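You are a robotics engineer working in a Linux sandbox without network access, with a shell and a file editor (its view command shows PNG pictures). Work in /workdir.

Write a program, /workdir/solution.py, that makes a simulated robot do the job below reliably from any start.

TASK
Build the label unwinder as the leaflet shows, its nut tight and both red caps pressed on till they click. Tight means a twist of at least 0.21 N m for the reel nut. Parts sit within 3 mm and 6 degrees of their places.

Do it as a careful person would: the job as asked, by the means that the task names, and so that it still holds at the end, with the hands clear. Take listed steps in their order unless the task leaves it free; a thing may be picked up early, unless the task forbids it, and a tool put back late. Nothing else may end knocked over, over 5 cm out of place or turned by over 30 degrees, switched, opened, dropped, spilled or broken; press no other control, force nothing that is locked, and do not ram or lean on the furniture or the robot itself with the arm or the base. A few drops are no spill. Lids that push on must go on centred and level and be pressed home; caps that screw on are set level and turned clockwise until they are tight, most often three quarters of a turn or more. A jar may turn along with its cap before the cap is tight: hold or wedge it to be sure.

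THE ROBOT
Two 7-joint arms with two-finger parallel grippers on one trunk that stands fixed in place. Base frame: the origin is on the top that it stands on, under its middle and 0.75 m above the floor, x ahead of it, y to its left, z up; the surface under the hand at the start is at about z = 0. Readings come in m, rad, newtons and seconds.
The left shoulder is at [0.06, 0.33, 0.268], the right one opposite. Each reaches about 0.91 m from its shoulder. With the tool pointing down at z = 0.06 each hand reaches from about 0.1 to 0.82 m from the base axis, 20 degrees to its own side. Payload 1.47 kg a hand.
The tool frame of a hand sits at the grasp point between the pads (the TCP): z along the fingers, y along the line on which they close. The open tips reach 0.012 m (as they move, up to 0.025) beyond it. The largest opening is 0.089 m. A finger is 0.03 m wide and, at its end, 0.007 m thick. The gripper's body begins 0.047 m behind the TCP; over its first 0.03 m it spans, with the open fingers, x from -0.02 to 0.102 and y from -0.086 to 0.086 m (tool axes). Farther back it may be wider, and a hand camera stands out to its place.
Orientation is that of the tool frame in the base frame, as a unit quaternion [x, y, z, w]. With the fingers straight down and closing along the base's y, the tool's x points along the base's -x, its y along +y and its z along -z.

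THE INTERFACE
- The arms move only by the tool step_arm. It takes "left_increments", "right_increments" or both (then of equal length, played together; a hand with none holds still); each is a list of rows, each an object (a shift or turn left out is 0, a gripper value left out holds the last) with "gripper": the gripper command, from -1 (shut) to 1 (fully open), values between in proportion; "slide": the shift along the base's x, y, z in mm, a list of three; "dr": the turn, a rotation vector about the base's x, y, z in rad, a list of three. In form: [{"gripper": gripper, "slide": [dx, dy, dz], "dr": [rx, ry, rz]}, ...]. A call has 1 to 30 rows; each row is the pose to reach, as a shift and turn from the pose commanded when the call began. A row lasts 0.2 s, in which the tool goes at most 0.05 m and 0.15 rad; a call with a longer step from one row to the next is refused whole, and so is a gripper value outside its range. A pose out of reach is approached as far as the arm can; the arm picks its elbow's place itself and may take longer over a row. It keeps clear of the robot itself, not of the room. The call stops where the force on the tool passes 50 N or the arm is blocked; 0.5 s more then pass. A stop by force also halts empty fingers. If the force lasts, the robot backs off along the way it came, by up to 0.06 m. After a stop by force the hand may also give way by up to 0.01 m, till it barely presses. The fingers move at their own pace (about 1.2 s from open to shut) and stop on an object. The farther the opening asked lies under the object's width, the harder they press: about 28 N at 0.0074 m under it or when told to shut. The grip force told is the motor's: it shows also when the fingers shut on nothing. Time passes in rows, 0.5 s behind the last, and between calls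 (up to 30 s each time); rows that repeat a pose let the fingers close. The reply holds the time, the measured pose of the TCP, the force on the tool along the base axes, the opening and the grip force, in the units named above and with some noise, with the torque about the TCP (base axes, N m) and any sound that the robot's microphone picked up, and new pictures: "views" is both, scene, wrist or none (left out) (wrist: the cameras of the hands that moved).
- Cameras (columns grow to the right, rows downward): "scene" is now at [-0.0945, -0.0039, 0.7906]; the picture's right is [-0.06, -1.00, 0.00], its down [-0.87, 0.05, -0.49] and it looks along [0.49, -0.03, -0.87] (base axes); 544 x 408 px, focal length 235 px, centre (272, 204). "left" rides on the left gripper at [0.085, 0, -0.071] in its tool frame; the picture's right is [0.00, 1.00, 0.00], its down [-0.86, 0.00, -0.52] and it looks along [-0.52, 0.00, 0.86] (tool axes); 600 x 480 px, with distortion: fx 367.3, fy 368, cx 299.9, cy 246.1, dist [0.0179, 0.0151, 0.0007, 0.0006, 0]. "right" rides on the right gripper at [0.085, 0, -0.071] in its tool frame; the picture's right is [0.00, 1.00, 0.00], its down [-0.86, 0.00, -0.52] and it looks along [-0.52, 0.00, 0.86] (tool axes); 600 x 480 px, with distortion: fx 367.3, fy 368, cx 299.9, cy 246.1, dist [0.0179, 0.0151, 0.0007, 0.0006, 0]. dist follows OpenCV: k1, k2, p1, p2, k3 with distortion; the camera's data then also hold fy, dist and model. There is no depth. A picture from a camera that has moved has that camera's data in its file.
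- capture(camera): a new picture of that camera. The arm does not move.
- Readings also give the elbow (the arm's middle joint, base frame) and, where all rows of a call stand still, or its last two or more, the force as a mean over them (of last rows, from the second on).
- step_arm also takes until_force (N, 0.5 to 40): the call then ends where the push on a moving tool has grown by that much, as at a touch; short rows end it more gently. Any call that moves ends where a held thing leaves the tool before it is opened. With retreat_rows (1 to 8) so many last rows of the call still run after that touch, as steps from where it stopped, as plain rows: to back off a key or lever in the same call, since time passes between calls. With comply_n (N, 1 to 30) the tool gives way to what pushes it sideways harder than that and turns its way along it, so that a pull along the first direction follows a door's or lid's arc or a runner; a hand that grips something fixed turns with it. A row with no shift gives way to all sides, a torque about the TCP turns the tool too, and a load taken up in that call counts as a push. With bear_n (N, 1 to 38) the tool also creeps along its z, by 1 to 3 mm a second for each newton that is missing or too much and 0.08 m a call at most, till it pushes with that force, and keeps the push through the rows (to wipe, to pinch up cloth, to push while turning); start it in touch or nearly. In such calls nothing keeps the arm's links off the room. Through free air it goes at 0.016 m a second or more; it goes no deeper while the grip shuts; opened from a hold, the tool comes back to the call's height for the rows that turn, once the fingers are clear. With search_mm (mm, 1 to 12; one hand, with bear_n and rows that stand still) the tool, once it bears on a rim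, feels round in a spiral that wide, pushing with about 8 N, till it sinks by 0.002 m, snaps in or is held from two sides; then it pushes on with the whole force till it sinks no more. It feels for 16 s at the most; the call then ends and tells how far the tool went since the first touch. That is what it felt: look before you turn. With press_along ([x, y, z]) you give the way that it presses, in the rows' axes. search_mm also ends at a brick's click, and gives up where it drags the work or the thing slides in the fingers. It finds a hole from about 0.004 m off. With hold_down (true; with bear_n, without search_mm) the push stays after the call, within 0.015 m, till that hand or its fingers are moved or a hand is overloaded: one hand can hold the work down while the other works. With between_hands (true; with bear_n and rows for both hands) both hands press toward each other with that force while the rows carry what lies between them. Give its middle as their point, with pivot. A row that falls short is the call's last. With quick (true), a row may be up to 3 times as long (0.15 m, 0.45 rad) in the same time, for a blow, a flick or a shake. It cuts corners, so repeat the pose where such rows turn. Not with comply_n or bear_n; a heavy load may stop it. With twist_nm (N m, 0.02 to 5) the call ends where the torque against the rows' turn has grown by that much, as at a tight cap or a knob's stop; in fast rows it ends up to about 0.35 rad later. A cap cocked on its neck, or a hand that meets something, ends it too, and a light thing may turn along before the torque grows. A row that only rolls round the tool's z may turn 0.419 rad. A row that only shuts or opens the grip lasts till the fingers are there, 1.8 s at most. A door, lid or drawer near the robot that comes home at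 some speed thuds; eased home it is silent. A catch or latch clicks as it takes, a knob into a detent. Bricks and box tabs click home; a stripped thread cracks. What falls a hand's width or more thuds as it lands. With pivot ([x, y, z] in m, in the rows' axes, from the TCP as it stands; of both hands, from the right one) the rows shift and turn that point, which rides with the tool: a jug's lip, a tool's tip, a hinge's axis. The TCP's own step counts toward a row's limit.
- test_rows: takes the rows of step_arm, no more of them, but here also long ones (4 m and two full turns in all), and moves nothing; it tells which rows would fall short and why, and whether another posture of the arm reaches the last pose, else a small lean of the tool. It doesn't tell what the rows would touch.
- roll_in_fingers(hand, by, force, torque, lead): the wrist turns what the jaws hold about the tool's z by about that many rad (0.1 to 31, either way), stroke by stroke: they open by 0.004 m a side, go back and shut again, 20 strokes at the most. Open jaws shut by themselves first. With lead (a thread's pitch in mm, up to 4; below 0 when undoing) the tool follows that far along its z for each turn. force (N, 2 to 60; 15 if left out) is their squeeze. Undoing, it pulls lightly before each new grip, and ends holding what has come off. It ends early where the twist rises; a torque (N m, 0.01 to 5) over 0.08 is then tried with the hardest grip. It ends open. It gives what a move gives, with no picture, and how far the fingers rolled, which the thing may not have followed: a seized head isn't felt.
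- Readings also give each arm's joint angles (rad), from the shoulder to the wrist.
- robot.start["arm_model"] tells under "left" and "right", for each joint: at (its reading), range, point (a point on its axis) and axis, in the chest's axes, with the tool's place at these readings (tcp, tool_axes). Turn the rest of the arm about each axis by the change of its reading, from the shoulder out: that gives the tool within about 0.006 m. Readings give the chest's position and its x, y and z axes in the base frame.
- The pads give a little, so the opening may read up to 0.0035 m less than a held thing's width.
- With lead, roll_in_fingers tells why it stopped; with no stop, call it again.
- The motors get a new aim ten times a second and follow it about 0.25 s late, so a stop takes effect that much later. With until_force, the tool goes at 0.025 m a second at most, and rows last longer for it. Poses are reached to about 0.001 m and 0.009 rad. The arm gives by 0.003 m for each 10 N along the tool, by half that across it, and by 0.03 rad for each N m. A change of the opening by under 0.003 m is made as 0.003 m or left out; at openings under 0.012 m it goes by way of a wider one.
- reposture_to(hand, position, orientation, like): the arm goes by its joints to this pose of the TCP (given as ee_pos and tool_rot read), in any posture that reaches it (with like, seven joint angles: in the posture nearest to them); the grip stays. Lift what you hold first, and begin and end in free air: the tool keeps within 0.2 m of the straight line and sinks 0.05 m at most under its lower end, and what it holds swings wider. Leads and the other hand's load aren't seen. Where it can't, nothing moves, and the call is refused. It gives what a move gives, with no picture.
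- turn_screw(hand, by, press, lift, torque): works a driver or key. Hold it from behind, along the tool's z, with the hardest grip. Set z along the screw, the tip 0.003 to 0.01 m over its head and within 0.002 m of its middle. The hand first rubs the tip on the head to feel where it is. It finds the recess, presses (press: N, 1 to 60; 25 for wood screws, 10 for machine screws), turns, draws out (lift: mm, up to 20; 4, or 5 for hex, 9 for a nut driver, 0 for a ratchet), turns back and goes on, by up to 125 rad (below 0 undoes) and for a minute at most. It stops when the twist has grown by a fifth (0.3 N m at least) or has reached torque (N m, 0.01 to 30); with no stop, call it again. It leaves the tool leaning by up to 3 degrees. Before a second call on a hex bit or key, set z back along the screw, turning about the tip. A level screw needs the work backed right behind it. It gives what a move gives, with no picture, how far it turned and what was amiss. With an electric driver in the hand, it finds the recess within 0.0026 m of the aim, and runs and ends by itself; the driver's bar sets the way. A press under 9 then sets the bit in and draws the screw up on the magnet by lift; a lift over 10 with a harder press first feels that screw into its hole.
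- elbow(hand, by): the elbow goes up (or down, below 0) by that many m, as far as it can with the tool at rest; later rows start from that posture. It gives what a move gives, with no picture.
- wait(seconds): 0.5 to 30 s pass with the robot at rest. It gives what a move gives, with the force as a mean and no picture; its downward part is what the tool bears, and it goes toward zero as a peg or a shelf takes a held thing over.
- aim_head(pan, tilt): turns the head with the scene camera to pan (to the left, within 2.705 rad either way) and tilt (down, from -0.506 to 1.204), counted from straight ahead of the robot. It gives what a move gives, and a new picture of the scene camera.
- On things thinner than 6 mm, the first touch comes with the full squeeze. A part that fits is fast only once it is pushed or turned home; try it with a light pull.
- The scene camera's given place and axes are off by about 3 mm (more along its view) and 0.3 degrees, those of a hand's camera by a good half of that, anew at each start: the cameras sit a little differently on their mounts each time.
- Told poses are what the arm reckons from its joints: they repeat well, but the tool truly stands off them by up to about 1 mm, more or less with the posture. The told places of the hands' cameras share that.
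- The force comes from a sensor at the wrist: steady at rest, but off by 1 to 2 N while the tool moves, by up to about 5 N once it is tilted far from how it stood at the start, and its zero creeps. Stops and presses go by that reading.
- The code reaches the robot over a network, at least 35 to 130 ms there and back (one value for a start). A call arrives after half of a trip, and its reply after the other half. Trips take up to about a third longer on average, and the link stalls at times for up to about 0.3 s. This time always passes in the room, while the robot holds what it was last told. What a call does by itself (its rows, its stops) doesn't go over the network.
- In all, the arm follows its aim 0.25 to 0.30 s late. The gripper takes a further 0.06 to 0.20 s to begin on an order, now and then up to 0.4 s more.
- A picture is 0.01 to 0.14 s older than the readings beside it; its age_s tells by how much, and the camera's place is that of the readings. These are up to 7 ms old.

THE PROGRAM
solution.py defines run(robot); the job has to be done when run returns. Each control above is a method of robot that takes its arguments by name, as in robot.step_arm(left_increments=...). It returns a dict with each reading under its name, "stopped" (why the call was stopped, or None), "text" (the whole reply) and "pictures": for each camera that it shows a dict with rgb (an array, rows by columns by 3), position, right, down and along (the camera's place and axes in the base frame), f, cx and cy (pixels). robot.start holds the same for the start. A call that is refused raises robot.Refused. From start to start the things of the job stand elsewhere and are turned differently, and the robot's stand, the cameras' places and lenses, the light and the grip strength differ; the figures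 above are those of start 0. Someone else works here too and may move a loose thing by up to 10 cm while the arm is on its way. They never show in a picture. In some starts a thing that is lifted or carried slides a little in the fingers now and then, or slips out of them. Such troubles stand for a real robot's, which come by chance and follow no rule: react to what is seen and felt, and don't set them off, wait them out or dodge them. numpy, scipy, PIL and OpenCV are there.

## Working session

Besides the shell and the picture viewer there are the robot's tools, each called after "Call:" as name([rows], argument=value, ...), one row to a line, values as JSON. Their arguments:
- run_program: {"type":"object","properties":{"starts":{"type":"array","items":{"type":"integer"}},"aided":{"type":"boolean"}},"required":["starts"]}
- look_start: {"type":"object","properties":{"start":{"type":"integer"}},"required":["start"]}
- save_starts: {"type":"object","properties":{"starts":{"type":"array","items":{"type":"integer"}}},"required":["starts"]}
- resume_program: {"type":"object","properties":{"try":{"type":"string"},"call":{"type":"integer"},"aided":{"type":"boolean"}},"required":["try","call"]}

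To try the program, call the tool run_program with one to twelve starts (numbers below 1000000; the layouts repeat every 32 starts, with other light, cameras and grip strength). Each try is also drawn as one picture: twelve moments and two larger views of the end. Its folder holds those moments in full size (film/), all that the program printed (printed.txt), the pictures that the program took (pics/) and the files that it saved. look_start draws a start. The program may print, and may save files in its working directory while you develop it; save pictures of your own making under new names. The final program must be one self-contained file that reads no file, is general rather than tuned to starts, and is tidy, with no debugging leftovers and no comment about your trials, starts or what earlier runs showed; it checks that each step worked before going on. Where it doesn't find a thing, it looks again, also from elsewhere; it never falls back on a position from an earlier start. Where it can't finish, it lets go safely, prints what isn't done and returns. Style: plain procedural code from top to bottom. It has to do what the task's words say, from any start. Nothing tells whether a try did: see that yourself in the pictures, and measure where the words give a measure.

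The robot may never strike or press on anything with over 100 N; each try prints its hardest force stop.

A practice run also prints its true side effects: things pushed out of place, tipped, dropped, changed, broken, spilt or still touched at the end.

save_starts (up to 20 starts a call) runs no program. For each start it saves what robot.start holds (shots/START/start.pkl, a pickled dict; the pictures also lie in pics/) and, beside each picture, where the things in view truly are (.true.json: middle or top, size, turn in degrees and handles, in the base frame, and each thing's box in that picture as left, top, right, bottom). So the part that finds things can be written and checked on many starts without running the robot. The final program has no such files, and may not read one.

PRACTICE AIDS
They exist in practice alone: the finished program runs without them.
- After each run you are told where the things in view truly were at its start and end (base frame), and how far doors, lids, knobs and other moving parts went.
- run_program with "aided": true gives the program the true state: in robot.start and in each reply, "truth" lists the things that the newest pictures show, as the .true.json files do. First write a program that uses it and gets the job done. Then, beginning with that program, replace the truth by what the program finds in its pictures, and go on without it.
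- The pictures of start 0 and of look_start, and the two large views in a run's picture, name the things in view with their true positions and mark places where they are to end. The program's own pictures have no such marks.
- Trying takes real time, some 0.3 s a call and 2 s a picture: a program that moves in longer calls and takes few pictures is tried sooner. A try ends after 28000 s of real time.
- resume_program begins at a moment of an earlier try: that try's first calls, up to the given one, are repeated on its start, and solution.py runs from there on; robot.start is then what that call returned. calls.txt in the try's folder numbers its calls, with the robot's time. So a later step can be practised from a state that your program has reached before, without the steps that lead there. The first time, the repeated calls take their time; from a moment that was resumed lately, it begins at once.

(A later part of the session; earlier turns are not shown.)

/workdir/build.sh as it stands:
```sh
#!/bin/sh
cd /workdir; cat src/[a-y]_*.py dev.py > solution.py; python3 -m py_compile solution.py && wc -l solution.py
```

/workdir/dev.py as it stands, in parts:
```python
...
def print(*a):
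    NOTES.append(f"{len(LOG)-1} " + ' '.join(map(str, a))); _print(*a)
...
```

```bash
cd /workdir && cat src/c_kin.py src/d_move.py dev.py dv.py sm.py inject.py e3.py exp.sh resume.py ed.py
```

```text
# ---------------------------------------------------------------- the arms as a model

PARKED = np.array([0.6, -0.18, 0.0, 0.7, 0.0, np.pi - 0.52])


def chain(hand, joints):
    """For rows of joint angles: the TCP, the tool's axes, and each joint's point and axis."""
    model = state["arm_model"][hand]
    joints = np.atleast_2d(joints)
    rot = np.tile(np.eye(3), (len(joints), 1, 1))
    shift = np.tile(state["chest"], (len(joints), 1))
    points, axes = [], []
    for point, axis, change in zip(np.array(model["point"]), unit(model["axis"]), (joints - model["at"]).T):
        points.append(rot @ point + shift)
        axes.append(rot @ axis)
        rot = rot @ turn(change[:, None] * axis)
        shift = points[-1] - rot @ point
    tool_axes = Rotation.from_matrix(np.array(model["tool_axes"]).T).as_matrix()
    return rot @ model["tcp"] + shift, rot @ tool_axes, np.stack(points, 1), np.stack(axes, 1)


def converge(hand, joints, places, frames, rounds, free=np.ones(7)):
    """Least-change joint steps towards the poses, as the arm itself takes them. Also gives the miss."""
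    joints = np.array(np.atleast_2d(joints), float)
    for _ in range(rounds):
        tcp, rot, points, axes = chain(hand, joints)
        miss = np.concatenate([places - tcp, turn_between(rot, frames)], 1)
        jacobian = np.concatenate([np.cross(axes, tcp[:, None] - points), axes], 2) * free[:, None]
        normal = np.swapaxes(jacobian, 1, 2) @ jacobian + 1e-5 * np.eye(6)
        step = (jacobian @ np.linalg.solve(normal, miss[..., None]))[..., 0]
        joints += step / np.maximum(1, np.abs(step).max(1, keepdims=True) / 0.4)
    return joints, length(miss)


def elbow_up(hand, places, frames):
    """Joint angles with the elbow on top for each pose; nan where there are none."""
    places = np.atleast_2d(places)
    frames = np.reshape(frames, (-1, 3, 3))
    _, _, points, axes = chain(hand, np.zeros(7))
    joints = np.tile([0.0, 0.0, 0.0, 2.0, 0.0, np.pi - 2.0, 0.0], (len(places), 1))
    joints[:, 0] = bearing(places - 0.25 * frames[:, :, 2] - points[0, 0]) * axes[0, 0, 2]
    _, rot, _, axes = chain(hand, joints)
    joints[:, 6] = np.sum(turn_between(rot, frames) * axes[:, 6], 1)
    joints, miss = converge(hand, joints, places, frames, 14, np.array([1, 1, 0, 1, 1, 1, 1.0]))
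    joints[:, 6] = wrap(joints[:, 6])
    joints[miss > 1e-3] = np.nan
    return joints


def comfortable(joints, wrist_room=0.0):
    """Postures well inside the joints' ranges, where the elbow has no cause to swing out."""
    low = np.array([-2.8, -1.25, -2.8, 0.65, -2.6, 0.15, -2.85 + wrist_room])
    high = np.array([2.8, 1.7, 2.8, 3.07, 2.6, 2.9, 2.85 - wrist_room])
    return np.all((joints > low) & (joints < high), -1)


def tip_reach(opening):
    """How far the fingertips stand out beyond the TCP; they move on an arc."""
    return np.sqrt(0.055 ** 2 - (opening / 2 - 0.010) ** 2) - 0.030


def hand_balls(opening):
    """The hand as balls in the tool's axes: rows of x, y, z and radius."""
    tip, half = tip_reach(opening), opening / 2
    finger = [[x, half + 0.0035, tip - z, 0.0035] for x in np.linspace(-0.0115, 0.0115, 5) for z in (0.0035, 0.0085)]
    finger += [[x, half + y, tip - 0.001, 0.001] for x in (-0.014, 0.014) for y in (0.001, 0.006)]
    finger += [[x, half + 0.007, tip - z, 0.007] for x in (-0.008, 0, 0.008) for z in (0.016, 0.024, 0.032, 0.040)]
    knuckle = np.array([0, half + 0.012, tip - 0.053, 0.015])
    link = np.array([0, 0.038 + 0.82 * half, -0.054 - 0.7 * half, 0.015])
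    finger += [knuckle, (knuckle + link) / 2, link, [0, 0.033, -0.069, 0.022], [0, 0.016, -0.10, 0.04]]
    middle = [[0, 0, -0.069, 0.022], [0.04, 0, -0.072, 0.024], [0.08, 0, -0.074, 0.026],
              [0, 0, -0.14, 0.05], [0, 0, -0.19, 0.05], [0, 0, -0.247, 0.055]]
    return np.vstack([finger, np.array(finger) * [1, -1, 1, 1], middle])


@functools.cache
def skin(kind):
    """Points on the outside of a part, in its own axes."""
    points = []
    for solid in SHAPES[kind]:
        if solid["round"]:
            ring = heading(np.linspace(0, 2 * np.pi, 8 + int(solid["half"][0] / 0.002), endpoint=False))
        else:
            ring = np.array([[x, y, 0] for x in (-1, 1) for y in np.linspace(-1, 1, 5)])
        for level in np.linspace(-1, 1, 2 + int(solid["half"][2] / 0.006)):
            points.append(solid["centre"] + (ring + level * UP) * solid["half"])
    return np.vstack(points)


def load_balls(load):
    """A held part, whose place and frame are given in the tool's axes, as balls without size."""
    points = load["place"] + skin(load["kind"]) @ load["frame"].T
    return np.column_stack([points, np.zeros(len(points))])


def carried_balls(hand):
    balls = hand_balls(state["reading"][hand + "_opening"])
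    load = state["load"][hand]
    return np.vstack([balls, load_balls(load)]) if load else balls


def balls_gap(places, frames, balls, solids):
    centres = places[..., None, :] + balls[:, :3] @ np.swapaxes(frames, -1, -2)
    return (distance_to(centres, solids) - balls[:, 3]).min(-1)


def other_arm(hand, joints):
    """The arm on the other side as solids, when it stands at these joint angles."""
    tcp, rot, points, _ = (value[0] for value in chain(HANDS[hand == "left"], joints))
    return [rod(points[1], points[3], 0.09), rod(points[3], points[5], 0.09), rod(tcp - 0.28 * rot[:, 2], tcp, 0.09)]


def obstacles(hand, skip=()):
    """All that this hand must keep off: the table, the things, the walls, the trunk and the parked other arm."""
    return [TABLE] + bodies(skip) + walls() + TRUNK + KEEP_OUT + [HEAD] + other_arm(hand, np.append(PARKED, 0))


def arm_gap(hand, joints, balls, solids):
    """The least distance of arm, hand and load from the solids, for each row of joint angles."""
    tcp, rot, points, _ = chain(hand, joints)
    elbow, wrist = points[:, 3], points[:, 5]
    links = np.stack([elbow + share * (wrist - elbow) for share in (0, 0.25, 0.5, 0.75, 1)], 1)
    gap = (distance_to(links, solids) - [0.10, 0.10, 0.085, 0.07, 0.065]).min(-1)
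    return np.minimum(gap, balls_gap(tcp, rot, balls, solids))


def postures(hand, places, frames, balls, solids, wrist_room=0.0):
    """The elbow-up posture for each pose and its gap from the solids; the gap is -1 where there is none."""
    joints = elbow_up(hand, places, frames)
    gaps = np.full(len(joints), -1.0)
    fine = comfortable(joints, wrist_room)
    if fine.any():
        gaps[fine] = arm_gap(hand, joints[fine], balls, solids)
    return joints, gaps


# ---------------------------------------------------------------- moving

FULL_OPENING = 0.0887
# The arms travel over this layer, in which something may stand that they do not know of.
CLUTTER = box([-2, -2, -1], [2, 2, 0.05])


def command(name, **arguments):
    try:
        reply = getattr(state["robot"], name)(**arguments)
    except state["robot"].Refused as refusal:
        raise Trouble(f"{name} was refused ({refusal})") from refusal
    if "left_ee_pos" in reply:
        state["reading"] = reply
    state["clicked"] |= any(sound in str(reply.get("heard")) for sound in ("snap", "click"))
    return reply


def joints_of(hand):
    return np.array(state["reading"][hand + "_joint angles"])


def pose_of(hand):
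    reading = state["reading"]
    return np.array(reading[hand + "_ee_pos"]), Rotation.from_quat(reading[hand + "_tool_rot"]).as_matrix()


def opening_of(hand):
    return state["reading"][hand + "_opening"]


def play(hand, rows, **options):
    return command("step_arm", **{hand + "_increments": rows}, **options)


def shift(hand, offset, spin=(0, 0, 0), step=0.03, rest=0, **options):
    """Moves the tool by an offset and a turn, in rows of at most `step`, with some rows at rest behind them."""
    count = int(np.clip(np.ceil(max(length(offset) / step, length(spin) / 0.12)), 1, 30 - rest))
    shares = np.minimum(np.arange(1, count + rest + 1) / count, 1)
    rows = [dict(slide=(1000 * share * np.array(offset)).tolist(), dr=(share * np.array(spin)).tolist())
            for share in shares]
    return play(hand, rows, **options)


def glide(hand, place, frame, **options):
    """Moves the tool straight to a pose."""
    now, facing = pose_of(hand)
    return shift(hand, place - now, turn_between(facing, frame), **options)


def set_opening(hand, opening):
    return play(hand, [dict(gripper=float(np.clip(2 * opening / FULL_OPENING - 1, -1, 1)))])


def raised(hand, joints, height):
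    tcp, rot, _, _ = chain(hand, joints)
    return converge(hand, joints, tcp + max(0, height - tcp[0, 2]) * UP, rot, 8)[0][0]


def keeps_off(hand, path, solids, margin=0.02):
    """Whether a path of postures stays clear of the solids or, near its ends, at least draws away from them."""
    tcp, gaps = chain(hand, path)[0], arm_gap(hand, path, carried_balls(hand), solids)
    leeway = np.minimum(gaps[0] + 10 * margin * length(tcp - tcp[0]), gaps[-1] + 10 * margin * length(tcp - tcp[-1]))
    return np.all(gaps > np.minimum(leeway - 0.003, margin))


def route(hand, goal):
    """Postures to pass through on the way to the goal, so that nothing is touched; None if there is no way."""
    start = joints_of(hand)
    solids = obstacles(hand) + other_arm(hand, joints_of(HANDS[hand == "left"]))
    top = chain(hand, np.array([start, goal]))[0][:, 2].max()
    ways = [[]]
    for height in (top + 0.001, top + 0.05, 0.2, 0.27, 0.35):
        over_start, over_goal = raised(hand, start, height), raised(hand, goal, height)
        ways += [[over_start], [over_goal], [over_start, over_goal]]
    over_start, over_goal = raised(hand, start, 0.25), raised(hand, goal, 0.25)
    for bend, pan in itertools.product((2.1, 1.4, 0.7), (0.6, 0.9, 0.2)):
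        middle = np.array([pan, -0.2, 0, bend, 0, np.pi + 0.2 - bend, (start[6] + goal[6]) / 2])
        ways += [[middle], [over_start, middle], [middle, over_goal], [over_start, middle, over_goal]]
    for margin, way in itertools.product((0.02, 0.008), ways):
        stops = [start] + way + [goal]
        path = np.vstack([np.linspace(a, b, 4 + int(np.abs(b - a).max() / 0.04)) for a, b in zip(stops, stops[1:])])
        if all(map(comfortable, way)) and all(keeps_off(hand, path, some, margin) for some in ([CLUTTER], solids)):
            return way + [goal]
    return None


def swing(hand, goal):
    """Goes by the joints straight to a posture, in two halves if the tool's path bulges."""
    start = joints_of(hand)
    tcp, rot, _, _ = chain(hand, np.linspace(start, goal, 9))
    if np.abs(goal - start).max() < 0.01:
        return
    if length(tcp - np.linspace(tcp[0], tcp[-1], 9)).max() > 0.15 or tcp[:, 2].min() < tcp[[0, -1], 2].min() - 0.035:
        swing(hand, (start + goal) / 2)
    reply = command("reposture_to", hand=hand, position=tcp[-1].tolist(),
                    orientation=Rotation.from_matrix(rot[-1]).as_quat().tolist(), like=goal.tolist())
    if reply["stopped"] or length(pose_of(hand)[0] - tcp[-1]) > 0.01:
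        raise Trouble(f"the {hand} arm did not get through: {reply['stopped']}")


def travel(hand, goal):
    way = route(hand, goal)
    if way is None:
        raise Trouble(f"no clear way for the {hand} arm")
    for stop in way:
        swing(hand, stop)


def park(hand):
    """Folds the arm upright, out of the other arm's way and out of the head's view."""
    if np.abs(joints_of(hand)[:6] - PARKED).max() > 0.15:
        travel(hand, np.append(PARKED, np.clip(joints_of(hand)[6], -2.7, 2.7)))


# ================= DEV
import pickle, time, traceback
np.set_printoptions(precision=1, suppress=True, linewidth=200)
LOG = []; NOTES = []; T0 = time.time(); _print = print
def print(*a):
    NOTES.append(f"{len(LOG)-1} " + ' '.join(map(str, a))); _print(*a)
def _fmt(x, ref=None):
    if isinstance(x, dict):
        s = f"{x['kind']} {x['place']*1000} ax{x['frame'][:,2].round(2).tolist()} s={x.get('support',0):.2f}"
        return s
    if isinstance(x, (np.ndarray,)): return str(x*1000)
    if isinstance(x, (float, np.floating)): return f"{x:.4g}"
    if isinstance(x, str): return x[:70]
    return str(x)
def note(*a):
    if len(a) == 3 and isinstance(a[1], dict) and isinstance(a[2], dict):
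        s = f"{a[0]} {a[1]['kind']} s={a[1].get('support',0):.2f} d={(a[1]['place']-a[2]['place'])*1000} rot={np.degrees(turn_between(a[2]['frame'],a[1]['frame']))}"
    else: s = ' '.join(_fmt(x) for x in a)
    NOTES.append(f"{len(LOG)-1} {s}")
    STATES.append((len(LOG)-1, a[0], pickle.dumps({k: v for k, v in state.items() if k not in ('robot', 'pictures', 'reading')})))
STATES = []
class Spy:
    def __init__(s, robot):
        s._r = robot; s.start = robot.start; s.Refused = robot.Refused; LOG.append(('start', {}, s._slim(robot.start)))
    def _slim(s, r):
        r = dict(r); r['pictures'] = {k: {**v, 'rgb': cv2.imencode('.jpg', v['rgb'][:, :, ::-1], [cv2.IMWRITE_JPEG_QUALITY, 97, cv2.IMWRITE_JPEG_SAMPLING_FACTOR, cv2.IMWRITE_JPEG_SAMPLING_FACTOR_444])[1]} for k, v in r.get('pictures', {}).items()}
        return r
    def __getattr__(s, n):
        def f(**k):
            r = getattr(s._r, n)(**k); LOG.append((n, k, s._slim(r)))
            if r.get('heard'): NOTES.append(f"{len(LOG)-1} HEARD {r['heard']}")
            return r
        return f
_run = run
def run(robot):
    try: _run(Spy(robot))
    except Exception: NOTES.append(traceback.format_exc()); raise
    finally:
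        NOTES.append(f"real {time.time()-T0:.0f}s cpu {time.process_time():.0f}s")
        pickle.dump(LOG, open('log.pkl', 'wb')); pickle.dump(STATES, open('states.pkl', 'wb')); open('notes.txt', 'w').write('\n'.join(NOTES) + '\n')
import glob,pickle,cv2,numpy as np,os,sys
for f in sorted(glob.glob('/workdir/src/[a-y]_*.py')): exec(compile(open(f).read(),f,'exec'))
np.set_printoptions(precision=4,suppress=True,linewidth=200)
def load(run):
    d=glob.glob(f'/workdir/runs/{run}*')[0] if not os.path.exists(str(run)) else run
    log=pickle.load(open(d+'/log.pkl','rb'))
    for n,k,r in log:
        for p in r.get('pictures',{}).values(): p['rgb']=cv2.imdecode(p['rgb'],1)[:,:,::-1].copy()
    return log
def raws(log): return [(c,p) for n,k,r in log for c,p in r.get('pictures',{}).items()]
def gam(im,g=.7): return (255*(im[:,:,::-1]/255.)**g).astype('u1').copy()
def grid(ims,cols,out='a.png'):
    H=max(i.shape[0] for i in ims);W=max(i.shape[1] for i in ims)
    ims=[cv2.copyMakeBorder(i,0,H-i.shape[0],0,W-i.shape[1],0) for i in ims]
    while len(ims)%cols: ims.append(ims[0]*0)
    cv2.imwrite('/workdir/'+out,np.vstack([np.hstack(ims[i:i+cols]) for i in range(0,len(ims),cols)]))
def rawproj(p,X):
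    d=np.array(X)-p['position']; x=np.stack([d@p['right'],d@p['down'],d@p['along']],-1)
    K=np.array([[p['f'],0,p['cx']],[0,p.get('fy',p['f']),p['cy']],[0,0,1]])
    return cv2.projectPoints(x.reshape(-1,3),np.zeros(3),np.zeros(3),K,np.array(p.get('dist',[0.]*5),float))[0][:,0]
def rawray(p,uv):
    K=np.array([[p['f'],0,p['cx']],[0,p.get('fy',p['f']),p['cy']],[0,0,1]])
    x=cv2.undistortPoints(np.array([[uv]],float),K,np.array(p.get('dist',[0.]*5),float))[0,0]
    return np.array(p['position']),unit(x[0]*np.array(p['right'])+x[1]*np.array(p['down'])+p['along'])
def tri(obs):
    A=0;b=0
    for p,uv in obs:
        o,d=rawray(p,uv);M=np.eye(3)-np.outer(d,d);A=A+M;b=b+M@o
    X=np.linalg.solve(A,b); return X,[np.round(rawproj(p,X)[0]-uv,1) for p,uv in obs]
DATA=sorted(glob.glob('/workdir/runs/00[89]_start*'))
DATA=[d for d in DATA if os.path.exists(d+'/tags.pkl')]
def dataset(d):
    log=load(d); tags,th=pickle.load(open(d+'/tags.pkl','rb')); P=raws(log)[3:]
    state.update(reading=log[0][2],arm_model=log[0][2]['arm_model'],chest=np.array([0,0,.268]),things=th,load=dict(left=None,right=None))
    return [(t if t!='scene' else ('scene',None),c,p) for t,(c,p) in zip(tags,P)],th
def crop(p,X,r,z):
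    u=rawproj(p,[X])[0]; return cv2.resize(cv2.getRectSubPix(gam(p['rgb']),(2*r,2*r),(float(u[0]),float(u[1]))),None,fx=z,fy=z,interpolation=cv2.INTER_CUBIC)
def developed(d,M=None):
    """-> list of (tag,picture), truth things; sets state"""
    log=load(d); tags,th=pickle.load(open(d+'/tags.pkl','rb'))
    state.clear(); state.update({'arm_model':log[0][2]['arm_model'],'chest':np.array([0,0,.268]),'things':[],'load':dict(left=None,right=None),'mount':M or {},'table colour':{}})
    out=[]
    for n,k,r in log[1:]:
        if 'left_ee_pos' in r: state['reading']=r
        for c,p in r.get('pictures',{}).items():
            t=tags[len(out)]; out.append((t if t!='scene' else ('scene',None),develop(c,p)))
    return out,th
def draw(p,items,z=1,at=None,r=60,col=(0,255,255),occ=()):
    im=gam(p['rgb']); o=np.zeros(2)
    if at is not None:
        u=project(p,np.array(at))[0].round(); o=u-r; im=cv2.getRectSubPix(im,(2*r+1,2*r+1),(float(u[0]),float(u[1])))
    im=cv2.resize(im,None,fx=z,fy=z,interpolation=cv2.INTER_CUBIC)
    for it in items:
        X,_,_,_,seen=match_edges(it['kind'],it['place'][None],it['frame'][None],p,2,occ)
        for u in project(p,X[seen])[0]:
            v=((u-o+.5)*z-.5).round().astype(int)
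            if 0<=v[0]<im.shape[1] and 0<=v[1]<im.shape[0]: im[v[1]:v[1]+1+(z>2.5),v[0]:v[0]+1+(z>2.5)]=col
    return im
def note(*a): pass
def restore(run, call, tag=None, log=None):
    """state as at the last note at or before this call"""
    d=sorted(glob.glob(f'/workdir/runs/{run}*'))[0]
    log=log or load(d); S=[s for s in pickle.load(open(d+'/states.pkl','rb')) if s[0]<=call and (tag is None or s[1]==tag)]
    state.clear(); state.update(pickle.loads(S[-1][2]))
    first=next(i for i,(n,k,r) in enumerate(log) if n=='capture')
    def rd(i): return next(log[j][2] for j in range(i,-1,-1) if 'left_ee_pos' in log[j][2])
    def pic(i):
        keep=state.get('reading'); state['reading']=rd(i); (c,p),=log[i][2]['pictures'].items(); q=develop(c,p); state['reading']=keep; return q
    state['reading']=rd(call); state['pictures']=[pic(first)]
    return log,pic
# short summary of runs
import sys,glob,re
for d in sorted(glob.glob(f'/workdir/runs/{sys.argv[1]}*')):
    cur=''
    try: lines=open(d+'/notes.txt').readlines()
    except OSError: print(d,'no notes'); continue
    last=''
    for l in lines:
        w=l.split()
        if len(w)<2: continue
        t=w[1]
        if t=='plan':
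            m=re.search(r'(left|right) (True|False) (\S+)',l); cur+=f" |{w[0]} {w[2]}:{m[1][0]}"+('' if m[2]=='True' else f'*{float(m[3]):.0f}')
        elif t=='search': cur+='S'
        elif t=='left': cur+='v'
        elif t=='press': cur+='p'
        elif t=='DROP': cur+=' DROP'
        elif t=='push': cur+=f' |{w[0]} PUSH'
        elif t=='confirm': cur+=f"c{float(w[2]):.1f}"
        elif t in('Trying','Stopped:','no') or 'Error' in l or t=='HEARD' and 'snap' not in l:
            s=l.strip().split(' ',1)[1].replace('Trying again: ','')[:60]
            cur+='+' if s==last and cur[-1] in '>+' else f" <{w[0]} {s}>"; last=s
        elif w[0]=='real': cur+=' '+l.strip()
    print(d.split('/')[-1],cur)

# ---- fault injection (dev)
NAMES={'unwinder base':'base','reel disc':'disc','pickup label roll':'roll','brass bush':'bush','guide roller':'roller','peel plate':'plate','reel nut':'nut','pin cap':'cap','reel board':'reel board','guide board':'guide board','unwinder leaflet':'leaflet'}
RNG = {}
def rng():
    if not RNG: RNG[0] = np.random.default_rng(int(abs(LOG[0][2]['left_ee_pos'][0] * 1e4 + LOG[0][2]['right_ee_pos'][1] * 1e6)))
    return RNG[0]
def truth(kind):
    r = command('capture', camera='scene')
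    return [t for t in r.get('truth', []) if NAMES.get(t['name']) == kind]
def fumble(hand, seat):
    load = state['load'][hand]
    plan = fittings(hand, load, seat)
    now, facing = pose_of(hand)
    goal = chain(hand, plan[0]['joints'])[0][0] if plan else now + 0.05 * UP
    end = now + rng().uniform(0.15, 0.9) * (goal - now)
    n = int(length(end - now) / 0.04) + 2
    path = converge(hand, np.tile(joints_of(hand), (8, 1)), np.linspace(now, end, 8), facing, 12)[0]
    if not (comfortable(path).all() and keeps_off(hand, path, obstacles(hand))): end = now + 0.04 * UP; n = 3
    rows = [dict(slide=(1000 * (end - now) * (i + 1) / n).tolist(), gripper=-1 if i < n - 3 else min(1, 2 * (load['width'] + 0.008) / FULL_OPENING - 1)) for i in range(n)]
    play(hand, rows); command('wait', seconds=2); play(hand, [dict(gripper=-1)])
    note('DROP', load['kind'], pose_of(hand)[0], str([(t['centre'], t['tilt'], t['yaw']) for t in truth(load['kind'])]).replace(' ', ''))
_line_up = line_up
DONE = set()
def line_up(hand, seat):
    key = tuple(seat)
    if key not in DONE:
        DONE.add(key)
        if rng().uniform() < CHANCE.get(state['load'][hand]['kind'], 0):
            fumble(hand, seat); check_hold(hand)
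    return _line_up(hand, seat)
CHANCE = dict(bush=.6, disc=.5, roll=.7, nut=.7, roller=.5, cap=.5)
_survey = survey
def survey():
    _survey()
    try:
        take('plate', STEPS[-1][1]); hand = carrier(); fumble(hand, STEPS[-1][1]); carrier()
        near = state['last seen']['plate'] * [1, 1, 0]
        note('PLATE wide'); views(viewer(near, WIDE_VIEW), near, WIDE_VIEW, 2)
        T = [t for i in range(len(LOG) - 12, len(LOG)) for t in LOG[i][2].get('truth', []) if t['name'] == 'peel plate']
        c = np.array(T[-1]['centre'])
        note('PLATE close', str(T[-1])); views(viewer(c, CLOSE_VIEW), c, CLOSE_VIEW, 3)
        state['things'].append(thing('disc' if 0 else 'plate', c, turn([0, np.pi / 2 * (T[-1]['tilt'] > 45), 0]), sure=True))
    except (Trouble, IndexError) as t: print('plate', t)
STEPS_ALL = STEPS
_do_step = do_step
def do_step(kind, seat):
    if kind == 'plate': return
    try: _do_step(kind, seat)
    except Failure as f:
        print('FAILURE', f)
        if carrier(): set_down(carrier(), seat)
        raise
#!/bin/sh
cd /workdir; cat src/[a-y]_*.py dev.py resume.py $1 > solution.py; python3 -m py_compile solution.py

def resumed(robot, run, call):
    S = [s for s in pickle.load(open(f'/workdir/runs/{run}/states.pkl', 'rb')) if s[0] <= call]
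    state.update(pickle.loads(S[-1][2])); state.update(robot=robot, reading=robot.start)
    log = pickle.load(open(f'/workdir/runs/{run}/log.pkl', 'rb'))
    raw = next(r['pictures']['scene'] for n, k, r in log if n == 'capture')
    raw['rgb'] = cv2.imdecode(raw['rgb'], 1)[:, :, ::-1].copy()
    state['pictures'] = [develop('scene', raw)]
import re
def sub(f, a, b, n=1):
    f='/workdir/src/'+f
    s=open(f).read()
    assert s.count(a)>=1, (f,a)
    assert n is None or s.count(a)==n, (f,a,s.count(a))
    open(f,'w').write(s.replace(a,b))
def func(f, name, new):
    """replace a top-level function"""
    f='/workdir/src/'+f
    s=open(f).read()
    m=re.search(r'^(@functools.cache\n)?def '+name+r'\(.*?(?=\n\n\n|\n*\Z)', s, re.S|re.M)
    assert m,(f,name)
    new=new.strip('\n')
    if new: open(f,'w').write(s[:m.start()]+new+s[m.end():])
    else: open(f,'w').write(s[:m.start()].rstrip('\n')+s[m.end():] if m.start() else s[m.end():])
```

```bash
cd /workdir && export OMP_NUM_THREADS=1 OPENBLAS_NUM_THREADS=1 && ./build.sh && ls runs | tail -30 && for s in 98 100 101 104 121 122 124; do echo == $s; awk '/plan plate/{f=1} f' runs/021_start$s/notes.txt | cut -c1-170 | head -40; done
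```

```text
1773 solution.py
015_start10
015_start17
016_start17
017_start17
018_start10
018_start17
018_start2
018_start3
018_start4
018_start41
019_start41
020_start33
020_start38
020_start43
020_start45
020_start57
020_start63
021_start100
021_start101
021_start104
021_start107
021_start108
021_start117
021_start121
021_start122
021_start124
021_start125
021_start127
021_start98
022_start108
== 98
258 plan plate [ 563.8 -290.3   38. ] ax[0.0, 0.0, 1.0] s=0.00 right True 17.19 [-1.8  0.  34.1] 0.02 0.6633
261 hover plate s=0.80 d=[-0.1  0.5 -0. ] rot=[ 0.6  0.3 -0. ]
264 grip right [-0.1  0.4 -0. ] 0.0041 None
267 load plate s=0.66 d=[ 0.3  0.1 -0.4] rot=[ 0.5  0.3 -0.2]
269 load plate s=0.68 d=[-1.  -0.3  0.2] rot=[ 0.1  0.4 -0.3]
269 base base s=0.89 d=[ 0.2  0.2 -0.1] rot=[ 0.  -0.1  0.1]
272 left 0.01863 [ 0.  -0.1  0.4] [0.4, 0.3, 0.2]
274 left 0.001034 [-5.6 -0.3 17.1] [0.5, -0.1, 0.7]
277 confirm 0.6026 0.6967 [-1.7  0.4 -0.2] -148.7
277 The unwinder is built.
real 1513s cpu 53s
== 100
259 plan plate [ 460.4 -269.    38. ] ax[0.0, 0.0, 1.0] s=0.00 right True 0 [-0.   0.  30.4] 0.02 0.5106
263 hover plate s=0.80 d=[-0.5 -0.8 -0. ] rot=[ 0.7 -0.   0.4]
266 grip right [ 0.4  0.1 -0.9] 0.0039 None
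269 load plate s=0.62 d=[-0.3  1.3  0. ] rot=[ 0.3 -0.1 -0.2]
271 slid plate s=0.64 d=[ 7.4  0.3 -4.9] rot=[  0.1 -11.   -0.4]
271 load plate s=0.55 d=[ 1.9  0.4 -1. ] rot=[ 0.3  0.5 -0. ]
271 base base s=0.88 d=[-0.7  0.  -0.2] rot=[0.  0.2 0.3]
274 left 0.01995 [ 0.8  0.  -1. ] [-0.1, -0.1, 0.7]
276 left 0.01975 [ 0.4  0.4 -0.8] [0.3, -0.3, 0.9]
277 search [ 0.2  0.9 17.1] ): it sank and bears again, or is held from two sides; the commanded p
278 left 0.001855 [ 0.4  1.2 17.2] [0.1, -0.2, 1.0]
281 confirm 0.7734 0.6245 [-0.1  0.   0.1] -174.1
281 The unwinder is built.
real 1532s cpu 42s
== 101
250 plan plate [ 588.1 -290.4   38. ] ax[0.0, 0.0, 1.0] s=0.00 right True 0 [-0.   0.  30.4] 0.02 0.1274
253 hover plate s=0.77 d=[ 0.4 -0.8 -0. ] rot=[0.2 0.1 0.5]
256 grip right [ 0.3 -0.1 -0.3] 0.004 None
259 slid plate s=0.66 d=[ 6.2  0.5 -5.3] rot=[-0.2 -9.1  0.3]
259 load plate s=0.66 d=[ 6.2  0.5 -5.3] rot=[-0.2 -9.1  0.3]
261 load plate s=0.73 d=[-0.2  0.2  0.1] rot=[ 0.3 -0.  -0.3]
261 base base s=0.82 d=[0.9 0.5 1.5] rot=[-0.   0.1 -0.2]
264 left 0.01581 [0.5 0.5 3.3] [0.7, 0.7, 0.1]
266 left 0.01551 [0.7 0.5 3.6] [0.5, 0.7, 0.4]
267 search [ 2.4 -1.7 11.2] 
268 left 0.007614 [ 2.5 -1.3 11.9] [1.1, -0.7, 0.0]
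270 left 0.007114 [ 2.4 -1.2 12.4] [-0.2, -1.1, 0.9]
271 search [ 2.2  0.3 12.8] 
272 left 0.006814 [ 2.1  0.3 12.7] [2.7, 2.5, -1.2]
273 search [ 4.   0.7 14.8] 
274 Trying again: the plate did not go on.
276 load plate s=0.71 d=[-0.6  0.1  0.1] rot=[ 0.2  0.1 -0.2]
276 base base s=0.81 d=[ 0.1 -0.   1.7] rot=[ 0.  0. -0.]
279 left 0.02388 [ 1.3  0.4 -4.7] [-0.1, -0.1, 0.4]
281 left 0.02368 [ 1.2  0.4 -4.6] [0.0, 0.3, 0.0]
282 search [ 1.   1.6 13.5] ): it sank and bears again, or is held from two sides; the commanded p
283 left 0.005782 [ 1.   1.6 13.5] [0.1, 0.7, -0.2]
285 left 0.005782 [ 0.9  1.2 13.5] [0.0, 0.3, 0.2]
286 search [ 3.   1.3 14.8] 
287 left 0.004982 [ 2.5  1.2 14.6] [-0.3, 0.0, 0.2]
288 search [ 3.5 -0.1 15.3] 
289 Trying again: the plate did not go on.
291 load plate s=0.74 d=[-0.1  0.1 -0.1] rot=[-0.  -0.  -0.1]
291 base base s=0.80 d=[-0.4 -0.9 -0.4] rot=[-0.   0.1  0.3]
294 left 0.02543 [ 1.7  0.4 -6.2] [-0.2, 0.0, 0.3]
296 left 0.02533 [ 1.3  0.3 -6.2] [-0.2, 0.3, 0.2]
297 search [ 2.2  1.5 12.4] ): it sank and bears again, or is held from two sides; the commanded p
298 left 0.007029 [ 2.2  1.5 12.5] [-0.4, 0.0, 0.3]
300 left 0.007129 [ 2.   1.3 12.3] [-0.2, 0.1, 0.1]
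301 search [ 1.1  0.1 11.9] ): it sank and bears again, or is held from two sides; the commanded p
302 left 0.007329 [ 1.3  0.4 12. ] [-0.1, 0.3, -0.1]
303 search [ 2.1  0.6 12.5] 
304 Trying again: the plate did not go on.
304 set down [203.6  66.8  61.8] 9.104 0 0.2366
315 inspect plate [201.9  70.6  38. ] ax[0.0, 0.0, 1.0] s=0.73
== 104
262 plan plate [ 596.1 -285.3   38. ] ax[0.0, 0.0, 1.0] s=0.00 right True 0 [-0.   0.  30.4] 0.02 0.02581
265 hover plate s=0.70 d=[ 0.6 -0.9 -0.1] rot=[ 0.2  0.1 -0.1]
268 grip right [ 0.2 -0.2  0.4] 0.004 None
271 slid plate s=0.54 d=[ 5.  -0.3  3. ] rot=[  0.4 -15.5  -0.3]
271 load plate s=0.52 d=[-0.1 -0.2  0.2] rot=[ 0.2 -0.1  0. ]
273 slid plate s=0.55 d=[-4.5  0.2  6.8] rot=[-0.3  2.1  0.3]
273 load plate s=0.53 d=[-0.3  0.1 -0.3] rot=[-0.1 -0.2  0.1]
273 base base s=0.75 d=[ 0.5  0.4 -0.1] rot=[ 0.1  0.  -0. ]
276 left 0.01927 [-0.  -0.4 -0.3] [0.2, -0.3, -0.4]
278 left 0.001566 [ 0.2 -1.  17.4] [0.5, 0.2, 2.4]
281 confirm 0.7288 0.6559 [-0.8  0.2  0.8] -43.69
281 The unwinder is built.
real 1524s cpu 45s
== 121
412 plan plate [ 525.2 -414.5   38. ] ax[0.0, 0.0, 1.0] s=0.00 right True 0 [-0.   0.  30.4] 0.02 0.03762
415 hover plate s=0.74 d=[ 0.3 -1.  -0.1] rot=[0.4 0.3 0.3]
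418 grip right [-0.2 -0.  -0.1] 0.0041 None
421 load plate s=0.62 d=[ 0.   0.9 -0.6] rot=[ 0.3 -0.   0.1]
423 load plate s=0.62 d=[0.1 0.6 0.3] rot=[-0.1 -0.  -0.1]
423 base base s=0.73 d=[-0.3  0.7 -0.6] rot=[ 0.  -0.   0.2]
426 left 0.01974 [-0.5 -0.8 -0.7] [-0.6, -0.6, -0.4]
428 left 0.01984 [-0.5 -0.3 -0.8] [-0.7, -0.5, -0.4]
429 search [-0.8  1.6 17.2] ): it sank and bears again, or is held from two sides; the commanded p
430 left 0.001837 [-1.   1.3 17.2] [-0.6, -0.6, -0.2]
433 confirm 0.8342 0.7417 [-0.9  0.4  1.8] -53.68
433 The unwinder is built.
real 2188s cpu 104s
== 122
356 plan plate [ 560.9 -337.9   38. ] ax[0.0, 0.0, 1.0] s=0.00 right True 0 [-0.   0.  30.4] 0.02 0.06786
359 hover plate s=0.72 d=[ 0.6  0.  -0.1] rot=[-0.   0.3 -0.5]
362 grip right [-0.  -0.6 -0.4] 0.0042 None
365 load plate s=0.57 d=[-0.1  0.5 -0.1] rot=[ 0.2  0.  -0.1]
367 load plate s=0.59 d=[ 4.3 -0.6  0.2] rot=[ 0.1  0.  -0.1]
367 base base s=0.93 d=[ 0.2  0.  -0.4] rot=[-0. -0.  0.]
370 left 0.01962 [ 0.4 -0.7 -0.6] [0.8, -0.9, 0.2]
372 left 0.01962 [ 0.1 -1.4 -0.6] [1.0, -0.9, -0.4]
373 search [ 3.9  0.7 17.6] ): it sank and bears again, or is held from two sides; the commanded p
374 left 0.001424 [ 4.1  0.1 17.6] [1.1, -0.1, 2.0]
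377 confirm 0.7494 0.6794 [ 0.   0.2 -0.3] 42.68
377 The unwinder is built.
real 1887s cpu 65s
== 124
303 plan plate [ 739.4 -244.9   38. ] ax[0.0, 0.0, 1.0] s=0.00 right True 0 [-0.   0.  30.4] 0.02 0.09196
306 hover plate s=0.67 d=[-0.6  1.2 -0.1] rot=[-0.1 -0.1  0.7]
309 grip right [ 0.2  0.2 -0. ] 0.004 None
312 load plate s=0.59 d=[-0.   0.6  0.4] rot=[ 0.2 -0.  -0.1]
314 load plate s=0.69 d=[-0.3 -0.2 -0. ] rot=[0.3 0.5 0.1]
314 base base s=0.85 d=[ 0.1 -0.3 -0.2] rot=[-0.  -0.   0.1]
317 left 0.001234 [-0.3  0.3 17.8] [-0.4, -0.2, 0.6]
320 confirm 0.791 0.596 [ 0.1  0.  -0.9] -159.9
320 The unwinder is built.
real 1682s cpu 57s
```

```bash
cd /workdir; python3 - <<'E'
import glob,re,numpy as np
for d in sorted(glob.glob('runs/02[01]_*')+glob.glob('runs/018_*')):
    try: L=open(d+'/notes.txt').readlines()
    except: continue
    prev=''
    for l in L:
        m=re.match(r'(\d+) (load|slid) (\w+) s=(\S+) d=\[(.*?)\] rot=\[(.*?)\]',l)
        if m and m[2]=='load':
            dd=np.array(m[5].split(),float); r=np.array(m[6].split(),float)
            if np.abs(dd).max()>1.8 or np.abs(r).max()>3: print(d[5:],prev.split()[1],l.strip())
        prev=l
E
```

```text
020_start38 slid 39 load plate s=0.60 d=[11.8  0.4  4.3] rot=[-0.4 -4.7 -0.1]
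020_start45 grip 26 load plate s=0.67 d=[ 4.6  0.4 -0.4] rot=[-0.3  0.3  0.1]
021_start100 slid 271 load plate s=0.55 d=[ 1.9  0.4 -1. ] rot=[ 0.3  0.5 -0. ]
021_start101 slid 259 load plate s=0.66 d=[ 6.2  0.5 -5.3] rot=[-0.2 -9.1  0.3]
021_start108 load 144 load nut s=0.61 d=[-1.5  0.3 -2.4] rot=[ 0.  -1.1  0. ]
021_start122 grip 106 load disc s=0.76 d=[0.4 0.4 1.9] rot=[ 0.2  0.  -0. ]
021_start122 load 367 load plate s=0.59 d=[ 4.3 -0.6  0.2] rot=[ 0.1  0.  -0.1]
```

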